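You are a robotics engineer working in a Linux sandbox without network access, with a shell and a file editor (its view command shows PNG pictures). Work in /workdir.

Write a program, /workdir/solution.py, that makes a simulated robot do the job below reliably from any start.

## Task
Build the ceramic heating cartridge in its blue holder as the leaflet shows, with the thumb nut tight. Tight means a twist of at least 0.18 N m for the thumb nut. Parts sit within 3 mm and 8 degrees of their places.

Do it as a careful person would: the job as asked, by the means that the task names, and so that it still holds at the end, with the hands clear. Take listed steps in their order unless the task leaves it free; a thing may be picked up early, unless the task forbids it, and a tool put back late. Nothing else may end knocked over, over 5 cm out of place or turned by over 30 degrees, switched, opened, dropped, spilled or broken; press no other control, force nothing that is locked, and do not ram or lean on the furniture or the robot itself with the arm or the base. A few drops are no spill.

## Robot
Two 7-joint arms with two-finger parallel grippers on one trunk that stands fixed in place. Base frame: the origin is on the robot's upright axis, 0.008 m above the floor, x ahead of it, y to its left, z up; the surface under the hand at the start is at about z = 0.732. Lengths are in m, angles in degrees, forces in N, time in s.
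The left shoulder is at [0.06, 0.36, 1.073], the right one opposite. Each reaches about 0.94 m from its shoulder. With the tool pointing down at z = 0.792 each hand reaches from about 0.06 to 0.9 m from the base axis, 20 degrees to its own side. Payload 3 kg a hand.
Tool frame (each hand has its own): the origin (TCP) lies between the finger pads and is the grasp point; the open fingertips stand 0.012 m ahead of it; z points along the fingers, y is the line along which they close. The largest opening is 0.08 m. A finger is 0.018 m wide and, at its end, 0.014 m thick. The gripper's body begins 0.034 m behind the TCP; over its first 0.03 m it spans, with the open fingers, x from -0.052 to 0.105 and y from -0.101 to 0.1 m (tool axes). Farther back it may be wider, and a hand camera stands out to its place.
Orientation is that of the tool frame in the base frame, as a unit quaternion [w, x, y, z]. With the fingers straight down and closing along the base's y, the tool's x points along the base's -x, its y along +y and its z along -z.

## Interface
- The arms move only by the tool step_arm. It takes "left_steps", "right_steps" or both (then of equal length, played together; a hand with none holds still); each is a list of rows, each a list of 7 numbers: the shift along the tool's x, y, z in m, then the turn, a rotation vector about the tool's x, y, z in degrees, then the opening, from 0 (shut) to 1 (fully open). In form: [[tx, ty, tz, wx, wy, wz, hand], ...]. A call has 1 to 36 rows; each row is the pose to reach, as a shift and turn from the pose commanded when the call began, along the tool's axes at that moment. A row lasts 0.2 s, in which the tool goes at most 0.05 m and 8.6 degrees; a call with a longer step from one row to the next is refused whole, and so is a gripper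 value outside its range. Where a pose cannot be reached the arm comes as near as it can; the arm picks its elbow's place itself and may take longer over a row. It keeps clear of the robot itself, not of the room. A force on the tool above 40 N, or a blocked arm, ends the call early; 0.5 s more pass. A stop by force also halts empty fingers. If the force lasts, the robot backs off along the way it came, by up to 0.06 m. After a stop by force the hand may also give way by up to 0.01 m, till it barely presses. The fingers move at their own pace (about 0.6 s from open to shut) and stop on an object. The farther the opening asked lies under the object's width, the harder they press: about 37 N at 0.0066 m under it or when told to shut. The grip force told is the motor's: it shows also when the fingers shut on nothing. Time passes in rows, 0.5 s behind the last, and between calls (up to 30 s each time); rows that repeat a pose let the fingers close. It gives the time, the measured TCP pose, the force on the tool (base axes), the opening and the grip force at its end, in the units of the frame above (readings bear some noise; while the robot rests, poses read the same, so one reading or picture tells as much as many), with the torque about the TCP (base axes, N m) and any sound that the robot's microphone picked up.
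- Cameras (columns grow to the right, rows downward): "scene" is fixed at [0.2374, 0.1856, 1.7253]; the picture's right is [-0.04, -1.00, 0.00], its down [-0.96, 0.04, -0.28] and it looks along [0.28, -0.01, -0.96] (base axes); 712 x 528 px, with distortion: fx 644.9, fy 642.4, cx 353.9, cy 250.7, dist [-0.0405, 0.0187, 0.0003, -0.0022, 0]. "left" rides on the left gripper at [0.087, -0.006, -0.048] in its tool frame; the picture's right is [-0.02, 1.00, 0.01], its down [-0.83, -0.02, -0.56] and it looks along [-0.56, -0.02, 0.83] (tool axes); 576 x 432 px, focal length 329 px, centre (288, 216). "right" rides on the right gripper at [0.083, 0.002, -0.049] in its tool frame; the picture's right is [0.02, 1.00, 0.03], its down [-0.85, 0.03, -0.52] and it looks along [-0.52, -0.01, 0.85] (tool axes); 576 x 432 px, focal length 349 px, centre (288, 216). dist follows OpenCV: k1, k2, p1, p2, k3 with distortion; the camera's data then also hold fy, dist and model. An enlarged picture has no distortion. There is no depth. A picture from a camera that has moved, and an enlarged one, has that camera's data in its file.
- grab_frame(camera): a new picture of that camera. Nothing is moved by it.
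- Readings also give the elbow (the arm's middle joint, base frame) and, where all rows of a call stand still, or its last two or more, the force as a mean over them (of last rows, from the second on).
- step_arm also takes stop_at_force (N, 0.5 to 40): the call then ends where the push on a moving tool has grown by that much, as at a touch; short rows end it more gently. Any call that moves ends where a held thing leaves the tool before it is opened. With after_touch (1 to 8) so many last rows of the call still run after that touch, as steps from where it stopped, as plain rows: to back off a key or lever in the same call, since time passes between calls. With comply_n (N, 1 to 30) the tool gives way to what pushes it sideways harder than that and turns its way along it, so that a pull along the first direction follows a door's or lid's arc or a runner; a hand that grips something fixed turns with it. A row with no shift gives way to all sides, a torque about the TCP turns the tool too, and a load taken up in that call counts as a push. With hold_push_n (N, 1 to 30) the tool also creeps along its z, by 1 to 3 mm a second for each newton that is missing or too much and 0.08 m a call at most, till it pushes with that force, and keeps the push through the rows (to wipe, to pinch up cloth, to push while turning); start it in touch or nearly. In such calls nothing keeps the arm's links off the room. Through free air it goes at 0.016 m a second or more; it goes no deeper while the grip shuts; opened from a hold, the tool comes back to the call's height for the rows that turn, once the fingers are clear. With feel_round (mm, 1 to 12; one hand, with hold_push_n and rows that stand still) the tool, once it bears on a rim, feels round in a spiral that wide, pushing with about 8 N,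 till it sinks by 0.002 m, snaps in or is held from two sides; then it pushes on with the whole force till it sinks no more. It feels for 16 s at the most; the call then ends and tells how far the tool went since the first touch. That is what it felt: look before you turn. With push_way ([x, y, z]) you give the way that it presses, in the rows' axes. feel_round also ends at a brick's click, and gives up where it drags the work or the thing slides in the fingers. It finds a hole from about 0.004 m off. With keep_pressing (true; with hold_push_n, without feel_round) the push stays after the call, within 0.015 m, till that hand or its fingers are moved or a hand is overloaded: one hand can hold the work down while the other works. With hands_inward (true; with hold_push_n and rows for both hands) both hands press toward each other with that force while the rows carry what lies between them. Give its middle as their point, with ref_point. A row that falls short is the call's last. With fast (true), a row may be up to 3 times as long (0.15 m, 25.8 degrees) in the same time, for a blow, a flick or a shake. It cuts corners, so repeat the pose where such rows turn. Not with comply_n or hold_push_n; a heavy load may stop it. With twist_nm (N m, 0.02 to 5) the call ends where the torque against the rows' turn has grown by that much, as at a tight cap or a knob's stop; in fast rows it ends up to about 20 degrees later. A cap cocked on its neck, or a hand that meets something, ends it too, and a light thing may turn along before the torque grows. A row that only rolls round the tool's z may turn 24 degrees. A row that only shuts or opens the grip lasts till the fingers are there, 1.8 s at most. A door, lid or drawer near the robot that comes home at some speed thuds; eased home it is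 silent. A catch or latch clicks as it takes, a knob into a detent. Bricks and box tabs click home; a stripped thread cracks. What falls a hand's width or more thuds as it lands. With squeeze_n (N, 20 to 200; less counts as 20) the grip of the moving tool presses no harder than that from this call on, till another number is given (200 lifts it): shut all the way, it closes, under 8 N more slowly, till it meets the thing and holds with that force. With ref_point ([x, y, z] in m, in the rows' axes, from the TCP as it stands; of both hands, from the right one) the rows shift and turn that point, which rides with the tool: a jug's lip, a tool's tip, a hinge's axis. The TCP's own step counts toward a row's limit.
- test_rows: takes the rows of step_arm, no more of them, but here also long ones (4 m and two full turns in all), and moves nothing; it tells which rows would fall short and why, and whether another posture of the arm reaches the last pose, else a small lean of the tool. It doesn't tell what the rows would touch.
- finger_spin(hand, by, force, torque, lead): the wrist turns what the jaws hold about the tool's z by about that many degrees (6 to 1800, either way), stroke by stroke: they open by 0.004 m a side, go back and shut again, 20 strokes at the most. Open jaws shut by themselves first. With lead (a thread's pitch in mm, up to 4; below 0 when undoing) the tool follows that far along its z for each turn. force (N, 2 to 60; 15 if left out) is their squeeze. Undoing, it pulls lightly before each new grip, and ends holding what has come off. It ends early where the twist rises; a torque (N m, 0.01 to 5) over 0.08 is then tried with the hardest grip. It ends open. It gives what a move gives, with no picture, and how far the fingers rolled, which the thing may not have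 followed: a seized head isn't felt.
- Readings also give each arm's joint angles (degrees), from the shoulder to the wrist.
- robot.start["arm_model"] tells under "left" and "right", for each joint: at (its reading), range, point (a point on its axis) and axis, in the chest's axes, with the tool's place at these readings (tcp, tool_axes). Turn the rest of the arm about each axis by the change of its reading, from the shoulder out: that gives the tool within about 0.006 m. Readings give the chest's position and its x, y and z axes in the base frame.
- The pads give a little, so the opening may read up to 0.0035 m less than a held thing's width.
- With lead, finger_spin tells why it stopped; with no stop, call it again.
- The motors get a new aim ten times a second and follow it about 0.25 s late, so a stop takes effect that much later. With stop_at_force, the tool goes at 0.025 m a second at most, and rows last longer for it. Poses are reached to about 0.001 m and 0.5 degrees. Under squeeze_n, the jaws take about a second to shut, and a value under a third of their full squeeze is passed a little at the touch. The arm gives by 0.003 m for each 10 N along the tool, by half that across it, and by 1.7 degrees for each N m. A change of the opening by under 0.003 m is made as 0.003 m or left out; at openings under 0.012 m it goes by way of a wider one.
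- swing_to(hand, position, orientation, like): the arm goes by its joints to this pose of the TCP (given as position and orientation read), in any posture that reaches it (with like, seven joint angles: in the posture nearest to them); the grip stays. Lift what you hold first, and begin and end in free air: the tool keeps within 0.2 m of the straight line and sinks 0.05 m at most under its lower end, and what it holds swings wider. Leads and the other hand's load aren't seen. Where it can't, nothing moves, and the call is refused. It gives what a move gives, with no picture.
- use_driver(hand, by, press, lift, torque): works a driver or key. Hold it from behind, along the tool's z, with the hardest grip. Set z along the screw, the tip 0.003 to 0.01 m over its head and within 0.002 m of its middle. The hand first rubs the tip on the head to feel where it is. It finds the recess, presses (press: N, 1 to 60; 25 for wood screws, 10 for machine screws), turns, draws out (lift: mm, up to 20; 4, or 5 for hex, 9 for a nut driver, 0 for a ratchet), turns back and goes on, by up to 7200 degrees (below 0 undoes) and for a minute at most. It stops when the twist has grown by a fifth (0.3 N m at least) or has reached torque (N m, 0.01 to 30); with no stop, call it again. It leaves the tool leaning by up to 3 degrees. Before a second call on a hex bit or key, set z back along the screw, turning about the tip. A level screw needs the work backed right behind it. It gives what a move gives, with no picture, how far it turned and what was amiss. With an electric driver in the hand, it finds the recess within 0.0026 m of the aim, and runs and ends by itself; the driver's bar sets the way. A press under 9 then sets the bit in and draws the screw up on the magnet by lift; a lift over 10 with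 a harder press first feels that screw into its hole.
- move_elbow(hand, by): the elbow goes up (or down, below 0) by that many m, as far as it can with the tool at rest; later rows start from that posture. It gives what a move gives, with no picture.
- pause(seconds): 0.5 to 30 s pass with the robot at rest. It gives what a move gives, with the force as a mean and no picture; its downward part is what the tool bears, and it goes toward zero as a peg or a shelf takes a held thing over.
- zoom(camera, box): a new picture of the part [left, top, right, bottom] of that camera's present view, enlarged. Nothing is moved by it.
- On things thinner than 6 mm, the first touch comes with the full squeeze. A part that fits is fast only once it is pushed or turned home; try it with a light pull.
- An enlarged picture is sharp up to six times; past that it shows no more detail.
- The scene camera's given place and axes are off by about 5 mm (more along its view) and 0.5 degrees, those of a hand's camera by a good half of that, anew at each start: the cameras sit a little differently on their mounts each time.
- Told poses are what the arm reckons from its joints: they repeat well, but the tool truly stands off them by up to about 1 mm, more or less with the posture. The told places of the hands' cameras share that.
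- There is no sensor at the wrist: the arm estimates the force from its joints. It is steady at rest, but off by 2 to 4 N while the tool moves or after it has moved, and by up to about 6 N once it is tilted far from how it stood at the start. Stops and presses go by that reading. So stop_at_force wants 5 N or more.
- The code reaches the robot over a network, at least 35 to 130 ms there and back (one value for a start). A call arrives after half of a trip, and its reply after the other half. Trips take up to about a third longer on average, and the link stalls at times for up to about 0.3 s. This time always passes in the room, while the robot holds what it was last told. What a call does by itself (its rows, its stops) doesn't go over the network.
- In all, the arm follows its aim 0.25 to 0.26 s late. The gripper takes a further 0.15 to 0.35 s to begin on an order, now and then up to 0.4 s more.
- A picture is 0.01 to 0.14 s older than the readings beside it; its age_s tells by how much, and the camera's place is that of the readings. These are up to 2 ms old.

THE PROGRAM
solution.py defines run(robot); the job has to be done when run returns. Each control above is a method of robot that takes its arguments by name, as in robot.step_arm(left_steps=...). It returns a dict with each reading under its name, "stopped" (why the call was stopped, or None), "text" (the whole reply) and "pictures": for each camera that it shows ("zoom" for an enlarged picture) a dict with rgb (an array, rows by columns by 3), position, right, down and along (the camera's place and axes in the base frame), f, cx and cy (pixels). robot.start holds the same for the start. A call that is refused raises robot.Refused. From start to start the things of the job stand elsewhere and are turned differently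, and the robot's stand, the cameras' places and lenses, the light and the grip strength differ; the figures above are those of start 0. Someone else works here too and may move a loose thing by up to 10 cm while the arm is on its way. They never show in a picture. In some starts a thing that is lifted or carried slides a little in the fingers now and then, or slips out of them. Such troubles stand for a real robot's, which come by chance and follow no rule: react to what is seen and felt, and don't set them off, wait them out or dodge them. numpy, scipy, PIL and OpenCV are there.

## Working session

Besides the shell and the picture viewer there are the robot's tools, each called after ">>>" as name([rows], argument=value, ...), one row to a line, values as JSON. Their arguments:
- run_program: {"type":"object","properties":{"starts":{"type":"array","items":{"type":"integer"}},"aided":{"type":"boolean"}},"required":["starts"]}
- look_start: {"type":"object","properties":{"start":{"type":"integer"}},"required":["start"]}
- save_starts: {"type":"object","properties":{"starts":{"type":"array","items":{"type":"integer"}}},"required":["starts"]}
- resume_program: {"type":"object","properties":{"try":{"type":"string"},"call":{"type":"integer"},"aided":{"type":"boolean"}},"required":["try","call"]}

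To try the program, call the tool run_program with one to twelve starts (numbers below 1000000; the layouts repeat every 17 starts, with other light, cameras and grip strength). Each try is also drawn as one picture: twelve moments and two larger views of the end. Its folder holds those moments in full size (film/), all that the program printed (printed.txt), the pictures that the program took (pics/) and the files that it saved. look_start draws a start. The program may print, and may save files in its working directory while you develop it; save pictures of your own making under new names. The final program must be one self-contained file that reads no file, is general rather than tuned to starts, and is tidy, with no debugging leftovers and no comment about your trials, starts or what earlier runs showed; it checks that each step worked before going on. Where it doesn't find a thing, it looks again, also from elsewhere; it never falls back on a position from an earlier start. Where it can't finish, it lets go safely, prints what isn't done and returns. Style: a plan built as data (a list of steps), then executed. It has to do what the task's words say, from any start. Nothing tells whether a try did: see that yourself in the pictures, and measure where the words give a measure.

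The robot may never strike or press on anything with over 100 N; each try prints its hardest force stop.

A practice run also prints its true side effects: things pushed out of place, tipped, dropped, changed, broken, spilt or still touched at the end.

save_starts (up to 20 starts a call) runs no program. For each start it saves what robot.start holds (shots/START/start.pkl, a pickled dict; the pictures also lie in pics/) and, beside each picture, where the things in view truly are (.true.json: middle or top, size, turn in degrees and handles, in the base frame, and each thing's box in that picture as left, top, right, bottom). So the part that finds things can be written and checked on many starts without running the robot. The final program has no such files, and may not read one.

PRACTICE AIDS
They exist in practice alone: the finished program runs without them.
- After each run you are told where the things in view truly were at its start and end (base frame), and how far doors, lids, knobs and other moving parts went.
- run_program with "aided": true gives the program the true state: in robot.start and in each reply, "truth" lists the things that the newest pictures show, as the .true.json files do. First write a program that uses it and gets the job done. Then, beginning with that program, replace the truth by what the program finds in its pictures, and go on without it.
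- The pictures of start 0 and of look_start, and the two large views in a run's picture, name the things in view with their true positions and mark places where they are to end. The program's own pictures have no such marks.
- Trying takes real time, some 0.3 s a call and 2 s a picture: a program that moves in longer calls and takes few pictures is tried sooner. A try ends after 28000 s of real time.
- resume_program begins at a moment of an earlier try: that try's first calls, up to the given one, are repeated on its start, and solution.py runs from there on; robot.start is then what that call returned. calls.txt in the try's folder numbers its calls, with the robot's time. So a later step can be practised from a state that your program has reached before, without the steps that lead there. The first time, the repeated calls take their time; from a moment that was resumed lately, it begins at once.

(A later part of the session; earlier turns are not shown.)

```bash
cd /workdir && cat src/35_body* src/40_arm* src/45_bench* src/55_survey*
```

```text
# ---------------------------------------------------------------- the robot's own body

def hand_boxes(opening):
    """The hand as boxes (x range, y range, z range) in the tool frame."""
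    gap = opening / 2
    fingers = [box for side in (-1, 1) for box in (
        ((-9, 9), sorted((side * gap, side * (gap + 14))), (-10, 12)),
        ((-11, 11), sorted((side * (gap + 4), side * (gap + 27))), (-36, -10)))]
    body = [((-20, 20), (-101, 101), (-60, -35)), ((-34, 32), (-104, 104), (-135, -60)),
            ((-52, -20), (-20, 20), (-92, -39))]
    camera = [((32, 55), (-9, 9), (-108, -82)), ((55, 76), (-9, 9), (-96, -70)), ((75, 115), (-24, 24), (-88, -45))]
    return np.array(fingers + body + camera, float)


def box_gaps(boxes, points):
    """How far each point is from the nearest of the boxes."""
    points = points[..., None, :]
    outside = np.maximum(np.maximum(boxes[..., 0] - points, points - boxes[..., 1]), 0)
    return np.sqrt(np.square(outside).sum(axis=-1).min(axis=-1))


class Linkage:
    """The joints of one arm. Its methods work on many postures at once."""

    LINK_RADII = np.array([60, 60, 60, 60, 50, 35, 35, 52, 55, 48, 50, 50, 45])

    def __init__(self, model, chest, side):
        self.inward = -1 if side == "left" else 1
        self.at, self.limits = np.array(model["at"]), np.array(model["range"]).T
        self.points = chest.place(np.array(model["point"]) * 1000)
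        self.axes = unit(np.array(model["axis"]) @ chest.R.T)
        self.tool = chest @ Pose(np.array(model["tcp"]) * 1000, np.array(model["tool_axes"]).T)
        self.shoulder = self.points[1]
        self.span = np.linalg.norm(np.diff(self.points[[1, 3, 4]], axis=0), axis=1).sum()
        self.roll_sense = -np.sign(self.axes[6] @ self.tool.R[:, 2])

    def forward(self, joints):
        """The joints' points and axes, and the tool's position and axes."""
        R, shift, points, axes = np.tile(np.eye(3), (len(joints), 1, 1)), 0, [], []
        for point, axis, angles in zip(self.points, self.axes, (joints - self.at).T):
            points.append(R @ point + shift)
            axes.append(R @ axis)
            R = R @ rotation(np.outer(angles, axis))
            shift = points[-1] - R @ point
        return np.array(points), np.array(axes), R @ self.tool.p + shift, R @ self.tool.R

    def follow(self, joints, positions, rotations, rounds=5):
        """The postures that the least turn of the joints leads to, and the leeway that is left in them.

        The leeway counts degrees to the joints' stops and mm to a stretched arm alike.
        """
        for _ in range(rounds):
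            points, axes, p, R = self.forward(joints)
            error = np.c_[(positions - p) / 300, np.radians(rotation_vector(rotations @ R.swapaxes(1, 2)))]
            slopes = np.dstack([np.cross(axes, p - points) / 300, axes]).transpose(1, 2, 0)
            pull = np.linalg.solve(slopes @ slopes.swapaxes(1, 2) + 1e-3 * np.eye(6), error[..., None])
            joints = np.clip(joints + np.clip(np.degrees(slopes * pull).sum(axis=1), -25, 25), *self.limits)
        spare = np.minimum(joints - self.limits[0], self.limits[1] - joints).min(axis=1)
        stretch = np.linalg.norm(points[4] - self.shoulder, axis=1)
        leeway = np.minimum(spare - 3, self.span - stretch - 5)
        return joints, np.where(np.linalg.norm(error, axis=1) < 0.006, leeway, -99)

    def links(self, joints):
        """The centres of balls of LINK_RADII that cover the arm from the elbow to the flange."""
        points, axes, p, R = self.forward(joints)
        elbow, wrist, across = points[3], points[4], axes[5] * self.inward
        back = axes[4] * np.sign(np.sum(axes[4] * (elbow - wrist), axis=1, keepdims=True))
        knuckle = p - R[..., 2] * np.sum(R[..., 2] * (p - wrist), axis=1, keepdims=True)
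        forearm = [(300, 0), (220, 0), (180, 45), (130, 80), (70, 90), (0, 70), (0, 0)]
        return np.stack([elbow - 55 * axes[3], elbow + 55 * axes[3],
                         *(wrist + back * behind + across * beside for behind, beside in forearm),
                         (wrist + knuckle) / 2, *(knuckle + R[..., 2] * ahead for ahead in (-35, 15, 65))], axis=1)


# ---------------------------------------------------------------- arms

class Setback(Exception):
    """A step did not work out as expected; it may be tried again."""


class DeadEnd(Exception):
    """The job can't be finished."""


class Arm:
    """One arm with its gripper and its camera."""

    FULL_OPENING, ROWS_A_CALL = 80.0, 23

    def __init__(self, robot, side, readings):
        self.robot, self.side, self.readings = robot, side, readings
        self.aim = self.pose
        self.opening = min(self.width, self.FULL_OPENING)
        self.lens = robot.grab_frame(camera=side)["pictures"][side]
        self.told_mount = self.pose.inverse() @ camera_pose(self.lens)
        self.mount_error = Pose()

    @property
    def pose(self):
        axes = Rotation.from_quat(np.roll(self.readings[f"{self.side}_orientation"], -1)).as_matrix()
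        return Pose(np.array(self.readings[f"{self.side}_position"]) * 1000, axes)

    @property
    def width(self):
        return self.readings[f"{self.side}_width"] * 1000

    @property
    def force(self):
        return np.array(self.readings[f"{self.side}_force"])

    @property
    def moment(self):
        return np.array(self.readings[f"{self.side}_moment"])

    @property
    def joints(self):
        return np.array(self.readings[f"{self.side}_joint angles"], float)

    @property
    def mount(self):
        return self.told_mount @ self.mount_error

    def call(self, control, **arguments):
        reply = getattr(self.robot, control)(**arguments)
        self.readings.update(reply)
        self.aim = self.pose
        return reply

    def play(self, poses, **options):
        """Runs through these poses, one a row. Returns why it was stopped, or None."""
        for first in range(0, len(poses), self.ROWS_A_CALL):
            start, part = self.aim, poses[first:first + self.ROWS_A_CALL]
            drift = poses[first - 1].inverse() @ start if first else Pose()
            steps = [start.inverse() @ pose @ drift.toward(Pose(), min(1.0, (k + 1) / min(len(part), 8)))
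                     for k, pose in enumerate(part)]
            rows = [[*(step.p / 1000).tolist(), *rotation_vector(step.R).tolist(),
                     float(self.opening / self.FULL_OPENING)] for step in steps]
            reply = self.call("step_arm", **{f"{self.side}_steps": rows}, **options)
            if reply["stopped"]:
                return reply["stopped"]
            short = np.linalg.norm(self.pose.p - part[-1].p)
            if short > 12:
                return "the arm fell short"
            if short < 2 and np.linalg.norm(steps[-1].p) < 40:
                self.aim = part[-1].toward(self.pose, 0.5)
        return None

    def move(self, goal, pace=35.0, rest=0, **options):
        """Goes straight to a pose, at most pace mm a row."""
        step = self.aim.inverse() @ goal
        count = int(max(np.linalg.norm(step.p) / pace, np.linalg.norm(rotation_vector(step.R)) / 7.5)) + 1
        return self.play([self.aim.toward(goal, (k + 1) / count) for k in range(count)] + [goal] * rest, **options)

    def set_opening(self, opening, **options):
        self.opening = float(np.clip(opening, 0, self.FULL_OPENING))
        self.play([self.aim] * 3, **options)

    def twists(self, start):
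        """Rolls the upright tool on by a quarter turn in small steps, and yields the twist felt after each."""
        for roll in range(5, 95, 5):
            self.move(start @ Pose(R=rotation(UP * roll)))
            yield self.moment[2]

    def view(self, picture):
        """The view for a picture just taken, with the fingers left out."""
        view = View(picture, camera_pose(picture) @ self.mount_error)
        for side in (-1, 1):
            inner = side * (self.width / 2 - 0.5)
            view.hide(self.pose.place(np.vstack([
                box_corners((-10, 10), (inner, inner + side * 16), (-9, 13)),
                box_corners((-12, 12), (inner + side * 8, inner + side * 30), (-36,))])))
        return view

    def look(self, points=None, margin=0.0):
        """A picture from this hand, enlarged on the given points."""
        if points is None:
            return self.view(self.robot.grab_frame(camera=self.side)["pictures"][self.side])
        return self.view(zoom(self.robot, self.side, self.lens, self.pose @ self.mount, points, margin))


def zoom(robot, camera, lens, pose, points, margin):
    """An enlarged picture that holds these points with a margin round them."""
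    local = pose.local(np.atleast_2d(points))
    depth = np.maximum(local[:, 2:], 20.0)
    low, high = ((local[:, :2] + sign * margin) * lens["f"] / depth + [lens["cx"], lens["cy"]] for sign in (-1, 1))
    low, high = low.min(axis=0), high.max(axis=0)
    frame = np.array(lens["rgb"].shape[1::-1])
    size = frame * np.clip(np.max((high - low) / frame), 1 / 6, 0.9)
    corner = np.clip((low + high - size) / 2, 0, frame - size)
    return robot.zoom(camera=camera, box=[int(edge) for edge in (*corner, *(corner + size))])["pictures"]["zoom"]


# ---------------------------------------------------------------- what is known of the bench

class Thing:
    """A loose part: where it was last seen, and what each look took it for."""

    def __init__(self, pose):
        self.pose, self.votes, self.looks = pose, Counter(), 0

    @property
    def shape(self):
        return max(self.votes, key=self.votes.get)

    @property
    def middle(self):
        return self.pose.place(self.shape.middle)

    @property
    def upright(self):
        return self.pose.tilt < 30


class Bench:
    """The bench with the holder, the loose parts and what has been built so far."""

    UNSEEN_EDGE = 560.0

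    def __init__(self, parts):
        self.parts, self.height, self.scale = parts, BENCH_HEIGHT, 1.0
        self.holder = self.head = None
        self.left_edge = self.front_edge = self.UNSEEN_EDGE
        self.fixtures = np.empty((0, 4))
        self.loose, self.stack = [], []
        self.grasps_tried = np.empty((0, 5))
        self.fallen = set()  # the kinds of part that may not stand upright
        self.unsettled = None  # a place where a part has fallen or tipped and is yet to be looked at

    @property
    def left(self):
        return heading(90 + wrap(self.holder.yaw - 90, 180))

    @property
    def front(self):
        return np.cross(UP, self.left)

    @property
    def travel_height(self):
        """The height at which a hand with a part in it passes over the rod."""
        return self.height + (POCKET_FLOOR + ROD_TOP + SPACER.height) * self.scale + 28

    @property
    def stack_top(self):
        """The height of the stack over the head's underside."""
        return (BLOCK_TOP + sum(shape.height for shape in self.stack)) * self.scale

    @property
    def bare_rod(self):
        return ROD_TOP * self.scale - self.stack_top

    def set_level(self, height, scale):
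        self.height, self.scale = height, scale
        self.holder = self.holder.at_height(height)
        self.head = self.head and self.head.at_height(height + POCKET_FLOOR * scale)
        for thing in self.loose:
            thing.pose = self.grounded(thing.shape, thing.pose)

    def under(self, point):
        return np.append(point[:2], self.height)

    def grounded(self, shape, pose):
        return pose.at_height(resting(shape, self.under(pose.p), pose.R, self.scale).p[2])

    def from_edges(self, points):
        offset = points - self.holder.p
        return np.minimum(self.left_edge - offset @ self.left, self.front_edge - offset @ self.front)

    def from_wall(self, points):
        """The wall stands a finger's breadth beyond the bench's left edge."""
        return self.left_edge + 5 - (points - self.holder.p) @ self.left

    def lies_open(self, place, eye):
        """Whether a place is on the bench's free top, with nothing tall between it and an eye."""
        on_holder = np.all(abs(self.holder.local(place)[:2]) < np.array([56, 46]) * self.scale)
        rods = [thing.pose for thing in self.all_of(HEAD) if apart(thing.pose.p, place) > 40] + [self.head]
        return (self.from_edges(place) > 0 and apart(place, self.holder.p) < self.UNSEEN_EDGE and not on_holder
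                and min(passing_gap(start, place, self.fixtures) for start in (eye, self.holder.p + UP * 20)) > 6
                and all(passing_gap(eye, place + UP * 14, self.bulk(HEAD, rod)) > 8 for rod in rods if rod))

    def bulk(self, shape, pose):
        own = shape.bulk() * self.scale
        return balls(pose.place(own[:, :3]), own[:, 3])

    def obstacles(self, but=None):
        """Balls (x, y, z, radius) over everything on the bench but what stands at one place."""
        placed = [(thing.shape, thing.pose) for thing in self.loose] + self.built()
        placed = [(shape, pose) for shape, pose in placed if but is None or apart(pose.p, but) > 10]
        return np.vstack([self.fixtures, self.bulk(HOLDER, self.holder), *itertools.starmap(self.bulk, placed)])

    def built(self):
        """The shapes and poses of the parts in the holder, from the bottom up."""
        if self.head is None:
            return []
        levels = np.cumsum([0, BLOCK_TOP, *(shape.height for shape in self.stack)]) * self.scale
        return [(shape, self.head.shifted(UP * level)) for shape, level in zip([HEAD, *self.stack], levels)]

    def all_of(self, shape):
        return [thing for thing in self.loose if thing.shape is shape]

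    def missing(self, upright=False):
        """The parts that are neither built in nor known to be on the bench (or to stand upright on it)."""
        known = [thing.shape for thing in self.loose if thing.upright or not upright]
        return list((Counter(self.parts) - Counter(known + [shape for shape, _ in self.built()])).elements())

    def tries_like(self, grasp):
        """How often a grasp much like this one has been tried; the same lean from another side counts for less."""
        tried = self.grasps_tried
        tried = tried[(apart(tried, grasp) < 15) & (abs(tried[:, 4] - grasp[4]) < 5)]
        return np.sum(np.where(abs(wrap(tried[:, 3] - grasp[3])) < 25, 1, 0.3))

    def note(self, shape, pose, weight):
        """Enters a sighting; whatever was thought to stand in its way has evidently gone."""
        middle = pose.place(shape.middle)
        thing = next((thing for thing in self.loose if apart(thing.middle, middle) < 12), Thing(pose))
        thing.pose = self.grounded(shape, pose)
        thing.votes[shape] += weight * (1 if shape in (SPACER, WASHER) else 2)  # glare can make any kind look pale
        thing.looks += 1
        self.loose = [other for other in self.loose if apart(other.middle, middle) > 22] + [thing]
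        return thing


# ---------------------------------------------------------------- getting to know the bench

SURVEY_HEIGHT = BENCH_HEIGHT + 330
# For calibrating: the tool's lean, its height (from 0 to 1), and where in the picture the thing is to lie.
VANTAGES = ((0, 0.0, (0, 0)), (45, 0.8, (-0.25, -0.1)), (-20, 0.5, (0.25, -0.35)), (35, 0.1, (0.1, 0.1)),
            (0, 1.0, (-0.1, -0.4)))


def measure(arm, shape, pose, freedom, span=6, turns=(0,), lifts=(0,)):
    """Takes an enlarged picture of a thing near a pose; returns its pose and the share that fits."""
    scale = arm.bench.scale
    view = arm.look(pose.place(UP * shape.face * scale * 0.6), shape.radius * scale + span + 5)
    if not span:
        return fit([view], shape, pose, scale, freedom)
    guesses = [search(view, shape, pose.shifted(UP * lift), scale, span, turns, 0.5 if shape.radius < 30 else 1.0)
               for lift in lifts]
    return best_fit([view], shape, guesses, scale, freedom, 1.5)


def calibrate(arm, shape, pose, low, high):
    """Looks at a thing from all round, and finds the camera's seat that makes the views agree.

    Returns the thing's pose and the kit's scale.
    """
    scale, stances = arm.bench.scale, []
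    middle, span = pose.place(UP * shape.face * scale), 10 if arm.calibrated else 24
    for number, (lean, rise, off_centre) in enumerate(VANTAGES):
        free = arm.reachable([arm.vantage(middle, low + rise * (high - low), yaw + 70 * number, lean, off_centre)
                              for yaw in range(0, 360, 30)])
        stances += list(free[::max((len(free) + 1) // 2, 1)])
    views = [(arm.pose @ arm.told_mount, arm.look(middle, shape.radius * scale + span)) for _ in arm.tour(stances)]
    for span in (span, 4, 2):
        sightings = []
        for camera, view in views:
            found = search(view, shape, pose, scale, span, (-2, 0, 2), grid=shape.radius / 50)
            found, support = fit([view], shape, found, scale, FREE, 1.5)
            if support > 0.4:
                sightings.append((camera, view.pose.inverse() @ found @ Pose(UP * shape.face * scale)))
        if len(sightings) < 5:
            raise Setback(f"the {shape.name} was not seen clearly from enough sides")
        error, face, factor, scatter = reconcile(sightings)
        scale *= factor
        pose = face.shifted(-UP * shape.face * scale)
        for camera, view in views:
            view.pose = camera @ error
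    if scatter > 1 + (high - pose.p[2]) / 200:
        raise Setback(f"the views of the {shape.name} don't agree")
    arm.mount_error, arm.calibrated = error, True
    return pose, scale


def reconcile(sightings):
    """From (told camera pose, level face as seen by it): the camera's error, the face's pose,
    the factor by which all is larger than assumed, and how far the sightings still scatter."""
    def faces(guess):
        poses = [camera @ Pose(guess[:3], rotation(guess[3:6])) @ Pose(seen.p * guess[6], seen.R)
                 for camera, seen in sightings]
        yaws = poses[0].yaw + wrap(np.array([pose.yaw for pose in poses]) - poses[0].yaw)
        return np.array([pose.p for pose in poses]), yaws, np.degrees([pose.R[:2, 2] for pose in poses])

    def disagreement(guess):
        places, yaws, tilts = faces(guess)
        return np.r_[(places - places.mean(axis=0)).ravel() / 0.4, (yaws - yaws.mean()) / 0.2, tilts.ravel() / 0.4,
                     guess[:3] / 5, guess[3:6] / 0.4]

    best = least_squares(disagreement, [0, 0, 0, 0, 0, 0, 1.0], x_scale="jac").x
    best = least_squares(disagreement, best, loss="soft_l1", f_scale=2, x_scale="jac").x
    places, yaws, _ = faces(best)
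    face = Pose(np.median(places, axis=0), rotation(UP * np.median(yaws)))
    return Pose(best[:3], rotation(best[3:6])), face, best[6], np.median(np.linalg.norm(places - face.p, axis=1))


def scan(arm, view, near=None, looks=2):
    """Takes a close look at whatever a view shows that isn't well known, and anew at all near one place."""
    bench = arm.bench
    spots, fallen = spot_things(view, bench), bench.fallen.intersection(bench.missing(upright=True))

    def bare(place):
        return all(apart(spot, place) > 34 for spot in spots)

    def doubtful(thing):
        place = bench.under(thing.middle)
        return (view.shows(circle(place + UP * 14, 22, 8)[:, :3]).mean() > 0.7 and bench.lies_open(place, view.pose.p)
                and (thing.looks < looks or bare(place) or near is not None and apart(place, near) < 130))

    def plausible(shape, pose):
        place = bench.under(pose.place(shape.middle))
        return (all(apart(place, thing.middle) > 22 for thing in sure)
                and (pose.tilt < 30 or bench.lies_open(place, view.pose.p)))

    sure = [thing for thing in bench.loose if not doubtful(thing)]
    for place in [bench.under(thing.middle) for thing in bench.loose if thing not in sure] + spots:
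        if any(apart(place, thing.middle) < thing.shape.radius + 4 for thing in sure):
            continue
        found = recognise(arm.look(place + UP * 12, 50), place, bench.scale, fallen)
        if found and plausible(*found):
            sure.append(bench.note(*found, view.nearness(place)))
        bench.loose = [thing for thing in bench.loose
                       if thing in sure or apart(thing.middle, place) > 1 or thing.looks > 1 and not bare(place)]


def panorama(arm, centre, yaws):
    """Views all round from above a place on the bench."""
    for _ in arm.tour([[*(centre + heading(yaw) * 80)[:2], SURVEY_HEIGHT, yaw, 0] for yaw in yaws]):
        yield arm.look()


def look_around(arm, first=None):
    """Looks the bench over, first near one place and then from station after station, till no part is missing."""
    bench = arm.bench
    stations = [bench.holder.p + bench.left * aside + bench.front * forth
                for aside, forth in ((0, 0), (-220, 60), (140, 40), (-60, 150), (-120, -60))]
    if first is not None:
        for stance in arm.reachable([arm.vantage(first, bench.travel_height, arm.pose.yaw + turn, 15)
                                     for turn in (0, 60, -60, 120, -120)])[:2]:
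            arm.travel(stance)
            scan(arm, arm.look(), first)
            if not bench.missing():
                return
    for number, station in enumerate(stations):
        for view in panorama(arm, station, bearing(bench.left) + np.arange(0, 360, 60) + 20 * number):
            scan(arm, view, looks=2 + number)
            if not bench.missing():
                return
        if number:
            bench.fallen.update(bench.missing())
```

```bash
cd /workdir && cat src/10_geo* src/20_shapes* src/32_finding*
```

```text
# ---------------------------------------------------------------- geometry

UP = np.array([0.0, 0.0, 1.0])
BENCH_HEIGHT = 732.0  # roughly; it is measured at run time


def unit(vector):
    return vector / np.maximum(np.linalg.norm(vector, axis=-1, keepdims=True), 1e-9)


def rotation(vector):
    return Rotation.from_rotvec(np.asarray(vector, float), degrees=True).as_matrix()


def rotation_vector(matrix):
    return Rotation.from_matrix(matrix).as_rotvec(degrees=True)


def wrap(angle, period=360.0):
    return (angle + period / 2) % period - period / 2


def bearing(vector):
    return np.degrees(np.arctan2(vector[..., 1], vector[..., 0]))


def heading(angle):
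    return rotation(np.multiply.outer(angle, UP))[..., 0]


def apart(a, b):
    """Distance of two points as seen from above."""
    return np.linalg.norm(a[..., :2] - b[..., :2], axis=-1)


def box_corners(x, y, z):
    return np.array(list(itertools.product(x, y, z)), float)


def balls(centres, radius):
    return np.insert(np.asarray(centres, float), 3, radius, axis=1)


def passing_gap(start, end, obstacles):
    """How far a straight line between two points keeps from some balls."""
    way, offsets = end - start, obstacles[:, :3] - start
    nearest = np.outer(np.clip(offsets @ way / max(way @ way, 1e-9), 0, 1), way)
    return np.min(np.linalg.norm(offsets - nearest, axis=1) - obstacles[:, 3], initial=np.inf)


def tool_axes(yaw, lean=0.0):
    """Fingers down, turned by yaw; a positive lean raises the camera's side."""
    return rotation(np.multiply.outer(yaw, UP)) @ rotation(np.multiply.outer(180 + lean, [0, 1, 0]))


class Pose:
    """A rigid placement: position p and axes R."""

    def __init__(self, p=(0, 0, 0), R=None):
        self.p = np.array(p, float)
        self.R = np.eye(3) if R is None else R

    def __matmul__(self, other):
        return Pose(self.place(other.p), self.R @ other.R)

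    def inverse(self):
        return Pose(-self.p @ self.R, self.R.T)

    def place(self, points):
        return self.p + np.asarray(points, float) @ self.R.T

    def local(self, points):
        return (points - self.p) @ self.R

    def shifted(self, by):
        return Pose(self.p + by, self.R)

    def at_height(self, z):
        return self.shifted(UP * (z - self.p[2]))

    def turned(self, vector, about=None):
        turn, about = rotation(vector), self.p if about is None else about
        return Pose(about + turn @ (self.p - about), turn @ self.R)

    def toward(self, other, share):
        turn = rotation(share * rotation_vector(other.R @ self.R.T))
        return Pose(self.p + share * (other.p - self.p), turn @ self.R)

    @property
    def yaw(self):
        return wrap(bearing(self.R[:, 1]) - 90)

    @property
    def tilt(self):
        return float(np.degrees(np.arccos(np.clip(self.R[2, 2], -1, 1))))

    @property
    def lean(self):
        """The lean of a tool, as tool_axes takes it."""
        return float(np.degrees(np.arctan2(self.R[2, 0], -self.R[2, 2])))

    @property
    def stance(self):
        """A tool's pose as x, y, z, yaw and lean."""
        return np.array([*self.p, self.yaw, self.lean])

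    @staticmethod
    def of(stance):
        return Pose(stance[:3], tool_axes(*stance[3:]))


RISE = np.array([0.0, 0.0, 1.0, 0.0, 0.0])


# ---------------------------------------------------------------- shapes of the kit
# Sizes are the kit's proportions; their common scale is measured at run time. A shape's frame
# stands in the middle of its underside. Its outline, for an eye given in that frame, is an array
# of rows (point, direction) along the edges that this eye can see.

ROD_TOP, THREAD_FOOT, PIN_TOP, BLOCK_TOP = 200.0, 185.0, 171.5, 28.0
ROD_RADIUS, PIN_RADIUS, PIN_OFFSET, BLOCK_HALF = 2.8, 1.55, 11.5, 22.0
POCKET_FLOOR, POCKET_RIM, POCKET_HALF = 8.0, 20.0, 23.0
THREAD_PITCH, NUT_TRAVEL, COLLAR_RADIUS = 1.0, 6.0, 7.5
PROOF_TORQUE, FINAL_TORQUE = 0.2, 0.4  # N m; 0.18 is asked for, and the arm's reading of it is rough
LEAFLET_SLOPE, LEAFLET_TOP = 1.45, 300.0
SQUARE = np.array([[1, 1, 0], [-1, 1, 0], [-1, -1, 0], [1, -1, 0]])


def arc(centre, radius, angles):
    a = np.radians(angles)
    flat = np.zeros_like(a)
    return np.c_[centre + radius * np.c_[np.cos(a), np.sin(a), flat], -np.sin(a), np.cos(a), flat]


def circle(centre, radius, count):
    return arc(centre, radius, np.arange(count) * 360 / count)


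def line(a, b, count):
    a, b = np.asarray(a, float), np.asarray(b, float)
    share = (np.arange(count)[:, None] + 0.5) / count
    return np.c_[a + share * (b - a), np.tile(unit(b - a), (count, 1))]


def polygon(corners, count):
    return np.vstack([line(a, b, count) for a, b in zip(corners, np.roll(corners, 1, axis=0))])


def flanks(x, radius, foot, top, eye, count):
    """The two side lines of an upright cylinder."""
    toward = eye - [x, 0, 0]
    half = np.degrees(np.arccos(radius / max(np.hypot(*toward[:2]), radius)))
    feet = arc([x, 0, foot], radius, bearing(toward) + np.array([-half, half]))[:, :3]
    return np.vstack([line(f, f + UP * (top - foot), count if half > 20 else 0) for f in feet])


def rounded_box(half_x, half_y, height, fillet, eye, spacing):
    """The silhouette of a box with rounded edges."""
    half = np.array([half_x, half_y, height / 2]) - fillet
    rows = []
    for k, signs in itertools.product(range(3), itertools.product((-1, 1), repeat=2)):
        side, along = np.insert(signs, k, 0), np.eye(3)[k]
        middle = UP * height / 2 + side * half
        normal = unit(np.cross(along, eye - middle))
        normal *= np.sign(normal @ side)
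        if np.all(normal * side >= 0):
            middle = middle + fillet * normal
            length = 2 * half[k] * np.linalg.norm(np.cross(along, unit(eye - middle)))
            rows.append(line(middle - half * along, middle + half * along, int(length / spacing)))
    return np.vstack(rows)


@dataclass(frozen=True)
class Disc:
    """A round part with a bore: a ceramic piece, the washer or the nut."""
    name: str
    radius: float
    height: float
    bore: float
    chamfer: float = 0.0
    collar: float = 0.0
    pin_holes: bool = False
    grooves: bool = False

    @property
    def face(self):
        return self.height

    @property
    def middle(self):
        return UP * (self.collar + self.height) / 2

    @property
    def fallen(self):
        return FallenDisc(self.name, self.radius, self.height, self.bore, self.chamfer, self.collar)

    def rims(self):
        rims = [(self.height, self.radius), (self.collar, self.radius), (0, COLLAR_RADIUS)]
        return np.vstack([circle(UP * level, radius, 36)[:, :3] for level, radius in rims])

    def outline(self, eye):
        angles = np.arange(64) * 360 / 64
        if self.grooves:
            angles = angles[abs(wrap(angles, 45)) < 15]
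        near = np.hypot(*eye[:2]) * np.cos(np.radians(angles - bearing(eye))) > self.radius * 1.2
        edge = self.chamfer * 0.3
        top, foot = self.height - edge, self.collar + edge
        front, back = (top, foot) if eye[2] > self.height / 2 else (foot, top)
        rows = [arc([0, 0, front], self.radius - edge, angles),
                arc([0, 0, back], self.radius - edge, angles[near]),
                flanks(0, self.radius, foot, top, eye, 4),
                circle(UP * top * (front == top), self.bore + edge, 24)]
        if self.pin_holes:
            rows += [circle([x, 0, front], 2.4, 16) for x in (-PIN_OFFSET, PIN_OFFSET)]
        return np.vstack(rows)

    def bulk(self):
        rims = [circle(UP * level, self.radius - 3.5, 14)[:, :3] for level in np.arange(self.height - 3, 0, -11)]
        return balls(np.vstack([*rims, UP * (self.height - 3)]), 5)


class FallenDisc(Disc):
    """A round part that may have rolled about its axis, and may be seen from any side."""

    @property
    def tilts(self):
        """The tilts at which it can come to rest."""
        return (90, 180, np.degrees(np.arctan2(self.collar, self.radius - COLLAR_RADIUS))) if self.collar else (90,)

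    def outline(self, eye):
        rows = np.vstack([super().outline(eye), flanks(0, self.radius, self.collar, self.height, eye, 14)])
        if self.collar:
            angles = np.arange(-180, 180, 10) if eye[2] < 0 else np.arange(-80, 81, 10)
            collar = np.vstack([arc([0, 0, 0], COLLAR_RADIUS, bearing(eye) + angles),
                                flanks(0, COLLAR_RADIUS, 0, self.collar, eye, 6)])
            toward = unit(eye - collar[:, :3])
            crossing = collar[:, :3] + toward * (self.collar - collar[:, 2:3]) / np.maximum(toward[:, 2:], 1e-3)
            rows = np.vstack([rows, collar[np.hypot(*crossing.T[:2]) > self.radius]])
        spots = np.round(unit(rows[:, :3] - eye) * np.linalg.norm(eye) / (0.12 * self.radius))
        return rows[np.unique(spots, axis=0, return_index=True)[1]]


@dataclass(frozen=True)
class Head:
    """The terminal head, or the stretch of it between two heights."""
    name: str
    foot: float
    height: float
    face: float
    radius: float
    middle = np.zeros(3)

    @staticmethod
    def rims():
        return SQUARE * BLOCK_HALF

    def outline(self, eye):
        rows = [rounded_box(BLOCK_HALF, BLOCK_HALF, BLOCK_TOP, 3, eye, 2)] if not self.foot else []
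        foot = max(self.foot, BLOCK_TOP)
        near, far = (bearing(eye) + side + np.linspace(-70, 70, 9) for side in (0, 180))
        for x in (-PIN_OFFSET, PIN_OFFSET):
            if foot < PIN_TOP - 4:
                rows.append(flanks(x, PIN_RADIUS, foot, min(self.height, PIN_TOP - 2), eye, 10))
            if foot < PIN_TOP < self.height:
                rows += [circle([x, 0, PIN_TOP], 0.6, 6), arc([x, 0, PIN_TOP - 2], PIN_RADIUS, near[::2])]
            if not self.foot:
                rows.append(arc([x, 0, BLOCK_TOP], PIN_RADIUS, near[::2]))
        if foot < THREAD_FOOT:
            rows.append(flanks(0, ROD_RADIUS, foot, min(self.height, THREAD_FOOT), eye, 14))
        if self.height == ROD_TOP:
            rows += [flanks(0, 2.95, THREAD_FOOT + 1, ROD_TOP - 2, eye, 8), circle(UP * ROD_TOP, 2.0, 20),
                     arc(UP * ROD_TOP, 2.0, far)]
        return np.vstack(rows)

    @staticmethod
    def bulk():
        block = box_corners((-16, 0, 16), (-16, 0, 16), (BLOCK_TOP - 7,))
        rods = [line([x, 0, BLOCK_TOP], [x, 0, top + 4], 16)[:, :3]
                for x, top in ((0, ROD_TOP), (-PIN_OFFSET, PIN_TOP), (PIN_OFFSET, PIN_TOP))]
        return balls(np.vstack([block, *rods]), 9)


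@dataclass(frozen=True)
class Holder:
    """The bolted plate with its square pocket; x runs along its long side."""
    name: str = "blue holder"
    radius: float = 64.0
    height: float = POCKET_RIM
    face: float = POCKET_FLOOR

    @staticmethod
    def outline(eye):
        bolts = [polygon(arc(corner * [40, 30, 0] + UP * 11.8, 5.9, np.arange(30, 360, 60))[:, :3], 2)
                 for corner in SQUARE]
        return np.vstack([rounded_box(50, 40, POCKET_FLOOR, 1.5, eye, 3),
                          polygon(SQUARE * POCKET_HALF + UP * (POCKET_RIM - 0.6), 10), *bolts])

    @staticmethod
    def bulk():
        plate, pocket = polygon(SQUARE * [45, 35, 0] + UP * 7, 9), polygon(SQUARE * 25 + UP * 16, 6)
        return balls(np.vstack([plate, pocket])[:, :3], 6)


HOLDER = Holder()
HEAD = Head("terminal head", 0, ROD_TOP, face=BLOCK_TOP, radius=31)
HEAD_BLOCK = Head("terminal head's block", 0, BLOCK_TOP + 20, face=BLOCK_TOP, radius=36)
ROD_TIP = Head("rod's tip", 150, ROD_TOP, face=ROD_TOP, radius=20)
SPACER = Disc("white spacer", 19, 22, 3.5, pin_holes=True)
SEGMENT = Disc("wound segment", 19, 22, 3.5, pin_holes=True, grooves=True)
END_PIECE = Disc("brown end piece", 19, 18, 3.5, pin_holes=True)
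WASHER = Disc("thick washer", 14, 8, 3.5, chamfer=0.4)
NUT = Disc("thumb nut", 13, 18, 3.2, chamfer=0.3, collar=8)
CERAMICS = (SPACER, SEGMENT, END_PIECE)


def resting(shape, place, axes, scale):
    """The pose in which a part with these axes touches a level surface, its middle over a place on it."""
    lowest = np.min(shape.rims() @ axes[2]) * scale
    return Pose(place - axes @ shape.middle * scale, axes).at_height(place[2] - lowest)


# ---------------------------------------------------------------- finding things

def blueness(view):
    tone = np.log(cv2.GaussianBlur(np.float32(view.rgb), (0, 0), 1.5) + 4)
    return tone[..., 2] - tone[..., 0]


def find_holder(view):
    """The best match for the holder: its score, its rough pose and the kit's rough scale."""
    blue = blueness(view)
    blue = (blue > max(np.median(blue) + 0.5, 0.1)) & (view.clear > 0)
    _, _, stats, middles = cv2.connectedComponentsWithStats(np.uint8(blue))
    matches = []
    for area, middle in zip(stats[1:, cv2.CC_STAT_AREA], middles[1:]):
        spot = view.meet(middle, BENCH_HEIGHT + POCKET_FLOOR)
        if 2500 < area * view.pixel_size(spot) ** 2 < 16000:
            edges = EdgeMap(view, Pose(spot), 120, 2.0)
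            poses = [Pose(spot - UP * POCKET_FLOOR, rotation(UP * yaw)) for yaw in range(0, 180, 4)]
            matches += [(*edges.peaks(HOLDER, poses, scale, 36)[0], scale) for scale in np.arange(0.87, 1.18, 0.03)]
    return max(matches, key=lambda match: match[0], default=(0.0, None, 1.0))


def find_bench_edge(views, origin, outward):
    """How far the bench's top runs on from a point that way, or None."""
    distances = np.arange(120, 520, 2.0)
    points = origin + distances[:, None, None] * outward + np.outer(np.arange(-240, 160, 4), np.cross(outward, UP))
    steps = []
    for view in views:
        field = np.where(view.shows(points)[..., None], view.sample(view.field, view.project(points)), np.nan)
        steps.append(field[4:] - field[:-4])
    steps = np.ma.masked_invalid(np.hstack(steps))
    strength = np.linalg.norm(np.ma.median(steps, axis=1).filled(0), axis=1) * (steps[..., 0].count(axis=1) > 50)
    first = np.argmax(strength > 0.6 * strength.max())
    return distances[first + 2 + np.argmax(strength[first:first + 5])] if strength.max() > 0.15 else None


def find_fixtures(views, bench):
    """Balls (x, y, z, radius) over the leaflet and the blue-footed equipment beside it.

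    The views are laid out on the bench's top, where both show at their true foot. The leaflet
    leans back from there; the equipment rises straight up and reaches on behind its blue parts.
    """
    cell = 4
    back, aside = np.mgrid[-160:440:cell, -700:400:cell]
    points = bench.holder.p - back[..., None] * bench.front + aside[..., None] * bench.left
    tones = np.ma.array([view.sample(blueness(view), view.project(points)) for view in views],
                        mask=[~view.shows(points) for view in views])
    tone, away = np.ma.median(tones, axis=0).filled(-9), np.hypot(back, aside)
    wood, blue = np.median(tone[(away > 80) & (away < 160)]), np.percentile(tone[away < 40], 70)
    inside = (away > 80) & (bench.from_edges(points) > 8)

    def patches(mask, deep, wide):
        kernel = np.ones((deep // cell | 1, wide // cell | 1), np.uint8)
        return cv2.morphologyEx(np.uint8(mask), cv2.MORPH_OPEN, kernel, borderValue=0)

    pale = patches(binary_fill_holes(inside & (back < 340) & (tone > max(0.6 * wood, wood + 0.18))), 44, 100)
    paper, outlines = np.zeros_like(pale), cv2.findContours(pale, cv2.RETR_EXTERNAL, cv2.CHAIN_APPROX_SIMPLE)[0]
    if outlines:
        cv2.fillConvexPoly(paper, cv2.convexHull(max(outlines, key=cv2.contourArea)), 1)
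    height = (back - np.where(paper, back, 1e4).min(axis=0)) * LEAFLET_SLOPE
    coarse, fine = (back % 24 == 0) & (aside % 24 == 0), (back % 8 == 0) & (aside % 12 == 0)
    sheet = (height >= 0) & (height < LEAFLET_TOP) & (coarse | fine & (height < 90))
    feet = points[patches(inside & (height < 0) & (tone > 0.35 * wood + 0.65 * blue), 12, 12) > 0]
    feet = np.vstack([feet + unit(feet - bench.holder.p) * behind for behind in (15, 60, 105)])
    feet = feet[np.unique(feet // 24, axis=0, return_index=True)[1]]
    return np.vstack([balls(points[sheet] + np.outer(height[sheet], UP), 5 + height[sheet] / 16),
                      *(balls(feet + UP * level, 30) for level in (25, 75, 125))])


def spot_things(view, bench):
    """The places on the bench where a view shows sharp edges that run all ways, clearest first."""
    edges = EdgeMap(view, Pose(view.pose.p).at_height(bench.height), 500, 1.5)
    on_top = edges.edges * (bench.from_edges(edges.points) > 6)[..., None]
    blur = functools.partial(cv2.GaussianBlur, ksize=(0, 0), sigmaX=9 / edges.grid)
    busy = blur(np.linalg.norm(on_top, axis=2)) - np.linalg.norm(blur(on_top), axis=2)
    peaks = (busy == cv2.dilate(busy, np.ones((21, 21)))) & (busy > 0.19)
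    places = view.meet(view.project(edges.points[peaks][np.argsort(-busy[peaks])]), bench.height + 14) - UP * 14
    return [place for place in places if bench.lies_open(place, view.pose.p)]


def has_grooves(view, face, scale):
    """Whether the face of a ceramic piece shows the eight dark notches of a winding."""
    spots = circle([0, 0, 0], 16.2, 16)[:, None, :3] + box_corners((-1, 0, 1), (-1, 0, 1), (0,)) * 1.2
    darkest = np.log(view.sample(view.rgb, view.project(face.place(spots * scale)))[..., 1].min(axis=1) + 20.0)
    return np.median(darkest[::2] - darkest[1::2]) > 0.25


def merit_of(view, shape, guess, scale, freedom):
    """How well a shape, fitted from a guess at the right height, explains a view; and its pose."""
    pose, support = fit([view], shape, guess, scale, freedom, 1.5)
    in_view = view.shows(view.outline(shape, pose, scale)[0]).mean()
    return support * in_view - 0.04 * abs(pose.p[2] - guess.p[2]), pose


def fallen_matches(view, shape, place, scale, span):
    """(merit, shape, pose) for each way in which a part may have come to lie near a place."""
    edges, fallen = EdgeMap(view, Pose(place + UP * shape.radius), span + 2.5 * shape.radius, 0.8), shape.fallen
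    for tilt in fallen.tilts:
        poses = [resting(shape, place, rotation(UP * yaw) @ rotation([0, tilt, 0]), scale)
                 for yaw in range(0, 1 if tilt == 180 else 360 if shape.collar else 180, 6)]
        merit, pose = merit_of(view, fallen, edges.peaks(fallen, poses, scale, span)[0][1], scale, FALLEN)
        if merit > 0.55:
            yield merit, shape, pose


def recognise(view, place, scale, fallen=(), span=24):
    """The kind and pose of the part near a place, or None. It stands upright, unless its kind is among the fallen."""
    def trial(shape, guess):
        merit, pose = merit_of(view, shape, guess, scale, ON_TABLE)
        return merit, shape, pose

    def in_line(other):
        """Tries another shape, with its face on the same line of sight."""
        middle = view.meet(view.project(face.p), place[2] + other.face * scale)
        return trial(other, Pose(middle, face.R).at_height(place[2]))

    def likelier(coloured, pale, tint):
        lead = coloured[0] - pale[0]
        by_shape = 2 * np.clip(view.nearness(place), 0.6, 4) * (lead - 0.8 * np.clip(lead, -0.08, 0.08))
        return coloured if np.clip(tint - 0.2, -0.2, 0.7) + by_shape > 0 else pale

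    def tone(frame, radius):
        return np.log(view.colour(frame.place(circle([0, 0, 0], radius * scale, 36)[:, :3])) + 8)

    turns = range(0, 180, 8)
    merit, shape, pose = max(
        (trial(shape, search(view, shape, Pose(place), scale, span, (0,) if shape in (WASHER, NUT) else turns, 0.8))
         for shape in (SPACER, END_PIECE, WASHER, NUT, HEAD_BLOCK)), key=lambda result: result[0])
    face = pose @ Pose(UP * shape.face * scale)
    (red, green, blue), wood = tone(face, 7.5), tone(pose, shape.radius + 16)
    if shape is HEAD_BLOCK:
        shape = HEAD
    elif not shape.pin_holes:
        merit, shape, pose = likelier(in_line(NUT), in_line(WASHER), green - blue)
    elif has_grooves(view, face, scale):
        merit, shape, pose = in_line(SEGMENT)
    else:
        merit, shape, pose = likelier(in_line(END_PIECE), in_line(SPACER), red - blue - 0.7 * (green - wood[1]))
    others = [match for kind in fallen if kind is not HEAD for match in fallen_matches(view, kind, place, scale, span)]
    merit, shape, pose = max([(merit, shape, pose), *others], key=lambda match: match[0])
    return (shape, pose) if merit > 0.47 else None
```

```bash
cd /workdir && cat dev/slips.py && python3 dev/slips.py 2>&1 | tail -45; cat dev/dbg.py dev/chaos.py dev/t7.py dev/ed.py
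```

```text
import glob,re,numpy as np,sys
for f in sorted(glob.glob('runs/*/log.txt')):
    if int(f[5:8])<int(sys.argv[1]): continue
    L=[l for l in open(f) if l.startswith('#')]; g=None; held=False
    for l in L:
        m=re.search(r't=([\d.]+).* p=\[([^\]]*)\].* lean ([-\d.]+) w=([\d.]+) g=([\d.]+)',l)
        if not m: continue
        t,p,w,gf=float(m[1]),np.array(m[2].split(),float),float(m[4]),float(m[5])
        if 'left the tool' in l or (held and w<1 and gf>10):
            print(f[5:-8],'w%.0f'%g[2],'dt %.1f'%(t-g[0]),'dz %.0f'%(p[2]-g[1][2]),'dxy %.0f'%np.hypot(*(p-g[1])[:2]),'lean',m[3],end=' | ')
        h=gf>10 and w>3
        if h and not held: g=(t,p,w)
        held=h
Traceback (most recent call last):
  File "/workdir/dev/slips.py", line 3, in <module>
    if int(f[5:8])<int(sys.argv[1]): continue
                       ~~~~~~~~^^^
IndexError: list index out of range


# ======== development harness (not part of the solution)
import pickle as _pk, time as _time, traceback as _tb, sys as _sys
from PIL import Image as _Im
np.set_printoptions(precision=2,suppress=True,linewidth=200)
Pose.__repr__=lambda s:f"<{s.p.round(2)} yaw {s.yaw:.1f} tilt {s.tilt:.1f}>"
_n=[0]; _log=open('log.txt','w'); _t0=_time.time()
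_print=print
def dbg(*a): _print(*a,file=_log,flush=True)
def print(*a):
    if not str(a[0]).startswith('Done'): _print(*a)
    dbg('PRINT',*a,'[%.0fs]'%(_time.time()-_t0))
def overlay(view,shape,pose,scale,text=''):
    im=np.clip(view.rgb*(1.3 if view.rgb.mean()<90 else 1),0,255).astype(np.uint8)
    if shape:
        P,_=view.outline(shape,pose,scale)
        for u,s in zip(view.project(P),view.shows(P)):
            if np.abs(u).max()<5000: cv2.circle(im,tuple(np.round(u).astype(int).tolist()),1,(0,255,0) if s else (255,0,0),-1)
    cv2.putText(im,text,(4,im.shape[0]-8),0,0.6,(0,255,255),2)
    return im
_fit=fit; DBG={'fit':True}
def _show(views,shape,pose,scale,r,more=''):
    _n[0]+=1; f=_sys._getframe(2)
    while f.f_code.co_name in('measure','measure_head','best_fit','<genexpr>','<listcomp>'): f=f.f_back
    dbg(f'  fit#{_n[0]}',f.f_code.co_name,shape.name,r[0],'sup %.2f'%r[1],'moved',r[0].p-pose.p,more)
    for k,v in enumerate(views):
        _Im.fromarray(overlay(v,shape,r[0],scale,f'{_n[0]} {shape.name} {r[1]:.2f}')).save(f'fit{_n[0]:03d}_{k}.jpg',quality=88)
def fit(views,shape,pose,scale,freedom,reach=1.0):
    r=_fit(views,shape,pose,scale,freedom,reach)
    if DBG['fit']: _show(views,shape,pose,scale,r)
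    else: DBG['sup'].append(round(r[1],2))
    return r
_bf=best_fit
def best_fit(views,shape,guesses,scale,freedom,reach=1.0):
    on=DBG['fit']; DBG['fit']=False
    if on: DBG['sup']=[]
    r=_bf(views,shape,guesses,scale,freedom,reach); DBG['fit']=on
    if on: _show(views,shape,guesses[0],scale,r,DBG['sup'])
    return r
_rec=recognise; _recs=open('recs.pkl','wb')
def recognise(view,place,scale,*a):
    DBG['fit']=False; DBG['sup']=[]; r=_rec(view,place,scale,*a); DBG['fit']=True; _n[0]+=1
    _pk.dump(dict(n=_n[0],png=cv2.imencode('.png',view.rgb)[1],f=view.focal,c=view.centre,p=view.pose.p,R=view.pose.R,clear=np.packbits(view.clear),place=place,scale=scale),_recs); _recs.flush()
    dbg(f'  rec#{_n[0]}',place.round(),r and r[0].name,r and r[1],DBG['sup'])
    _Im.fromarray(overlay(view,*(r or (None,None)),scale,f'{_n[0]} {r and r[0].name}')).save(f'fit{_n[0]:03d}_0.jpg',quality=80)
    return r
def _wrap(name,show,owner=None):
    f=getattr(owner,name) if owner else globals()[name]
    def g(*a,**k):
        t=_time.time(); r=f(*a,**k); dbg(' ',name.upper(),show(r,*a),'(%.1fs)'%(_time.time()-t)); return r
    setattr(owner,name,g) if owner else globals().__setitem__(name,g)
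_wrap('calibrate',lambda r,arm,*a:(r,arm.mount_error.p,rotation_vector(arm.mount_error.R)))
_wrap('find_holder',lambda r,*a:r)
_wrap('find_bench_edge',lambda r,*a:r)
_wrap('plan_transfer',lambda r,arm,*a:(arm.side,r and (r.thing.shape.name,r.grasp,r.arrival)))
_wrap('look_around',lambda r,arm,*a:[(t.shape.name[:5],t.looks,t.pose.p[:2].round().tolist()) for t in arm.bench.loose])
_call=Arm.call
def _c(self,control,**a):
    r=_call(self,control,**a); s=self.side
    ex=[l for l in r['text'].split('\n') if not l.startswith(('left_','right_','time_s','chest','left joints','right joints'))]
    o={k:v for k,v in a.items() if not k.endswith('_steps') and k not in('position','orientation','like','hand')}
    dbg(f"#{self.robot.count} t={r.get('time_s')} {s[0]} {control} n={len(a.get(s+'_steps',[]))} {o or ''} p={self.pose.p} yaw {self.pose.yaw:.1f} lean {self.pose.lean:.1f} w={self.width:.1f} g={r.get(s+'_finger_force')} F={self.force} M={self.moment[2]} q={self.joints.round(0).astype(int)}",(r['stopped'] or '')[:110],[e for e in ex if e!=r['stopped']] or '')
    return r
Arm.call=_c
class _Counted:
    def __init__(s,robot): s.r=robot; s.count=0; s.start=robot.start; s.Refused=robot.Refused
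    def __getattr__(s,name):
        def g(**k):
            s.count+=1; r=getattr(s.r,name)(**k)
            if 'truth' in r and name in('zoom','grab_frame'): DBG['truth']=r['truth']
            return r
        return g
_init=Job.__init__
def _i(self,*a): _init(self,*a); DBG['job']=self
Job.__init__=_i
_run=run
def run(robot):
    try: _run(_Counted(robot))
    except Exception: print(_tb.format_exc())
    j=DBG['job']; P=lambda p:p and (p.p,p.R); b=j.bench
    _pk.dump(dict(height=b.height,scale=b.scale,holder=P(b.holder),head=P(b.head),edges=(b.left_edge,b.front_edge),fixtures=b.fixtures,loose=[(t.shape.name,P(t.pose)) for t in b.loose],stack=[s.name for s in b.stack],readings={k:v for k,v in j.arm.readings.items() if k!='pictures'},mount=[(P(a.told_mount),P(a.mount_error)) for a in (j.arm,j.helper)]),open('state.pkl','wb'))

_play=Arm.play; _ch={'done':set(),'rng':None}
def _p(self,poses,**o):
    b=self.bench
    if _ch['rng'] is None: _ch['rng']=np.random.default_rng(int(self.lens['f']*10))
    rng=_ch['rng']; key=len(b.built())
    if self.load and len(poses)>5 and key not in _ch['done'] and self.held.p[2]<b.height+60:
        _ch['done'].add(key); shape=self.load.shape
        if rng.random()<(0.99 if shape is HEAD else 0.45):
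            k=int(rng.integers(2,min(len(poses),12 if shape is HEAD else 10))); _play(self,poses[:k])
            if shape is not HEAD: self.move(self.aim.turned(heading(rng.uniform(0,360))*rng.uniform(5,22)))
            self.set_opening(self.width+10); self.call('pause',seconds=0.5); self.set_opening(0); self.move(poses[k-1])
            dbg('CHAOS',shape.name,self.pose.p); return 'chaos'
    return _play(self,poses,**o)
Arm.play=_p
_pr=print
def print(*a):
    (dbg if str(a[0]).endswith('chaos') else _pr)(*a)
PLAN[-2:-1]=[]

def _state(job):
    b=job.bench; b.head=b.holder.shifted(UP*POCKET_FLOOR*b.scale); b.stack=list(STACK[:5]); b.fallen.add(SEGMENT)
PLAN[4:10]=[]
PLAN[2:2]=[Step('state',_state)]
PLAN[7:]=[]
import glob
def sub(f,a,b):
    f=glob.glob(f'/workdir/src/{f}*.py')[0] if f[0].isdigit() else '/workdir/'+f
    s=open(f).read(); assert s.count(a)==1,(f,s.count(a),a[:60]); open(f,'w').write(s.replace(a,b))
def span(f,a,z,b):
    f=glob.glob(f'/workdir/src/{f}*.py')[0]
    s=open(f).read(); assert s.count(a)==1,(f,s.count(a),a); i=s.index(a); j=s.index(z,i+1) if z else len(s); open(f,'w').write(s[:i]+b+s[j:])
```

```bash
cd /workdir && python3 dev/slips.py 0 | tr '|' '\n' | grep -v start100[0-9] | head -60
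```

```text
025_start105 w35 dt 1.6 dz 45 dxy 1 lean 44.9 
 025_start112 w6 dt 1.7 dz 46 dxy 0 lean -0.0 
 025_start112 w29 dt 4.1 dz 262 dxy 15 lean 15.1 
 025_start112 w29 dt 2.7 dz 107 dxy 1 lean 14.7 
 025_start113 w37 dt 3.7 dz 230 dxy 2 lean 44.7 
 025_start114 w36 dt 2.9 dz 149 dxy 1 lean -0.2 
 029_start114 w25 dt 3.6 dz 236 dxy 2 lean 36.9 
 032_start116 w35 dt 1.3 dz 40 dxy 0 lean 44.9 
 032_start116 w35 dt 2.8 dz 118 dxy 1 lean 0.3 
 032_start119 w6 dt 1.7 dz 45 dxy 0 lean -0.1 
 032_start120 w27 dt 1.4 dz 45 dxy 1 lean 30.1 
 032_start121 w38 dt 3.3 dz 164 dxy 0 lean 45.0 
 032_start121 w38 dt 1.5 dz 45 dxy 1 lean 0.1 
 032_start123 w36 dt 1.7 dz 45 dxy 1 lean 45.0 
 033_start132 w28 dt 1.7 dz 46 dxy 0 lean 0.1 
 033_start137 w40 dt 2.1 dz 52 dxy 1 lean 45.0 
 033_start137 w40 dt 1.4 dz 43 dxy 0 lean 0.1 
 
```

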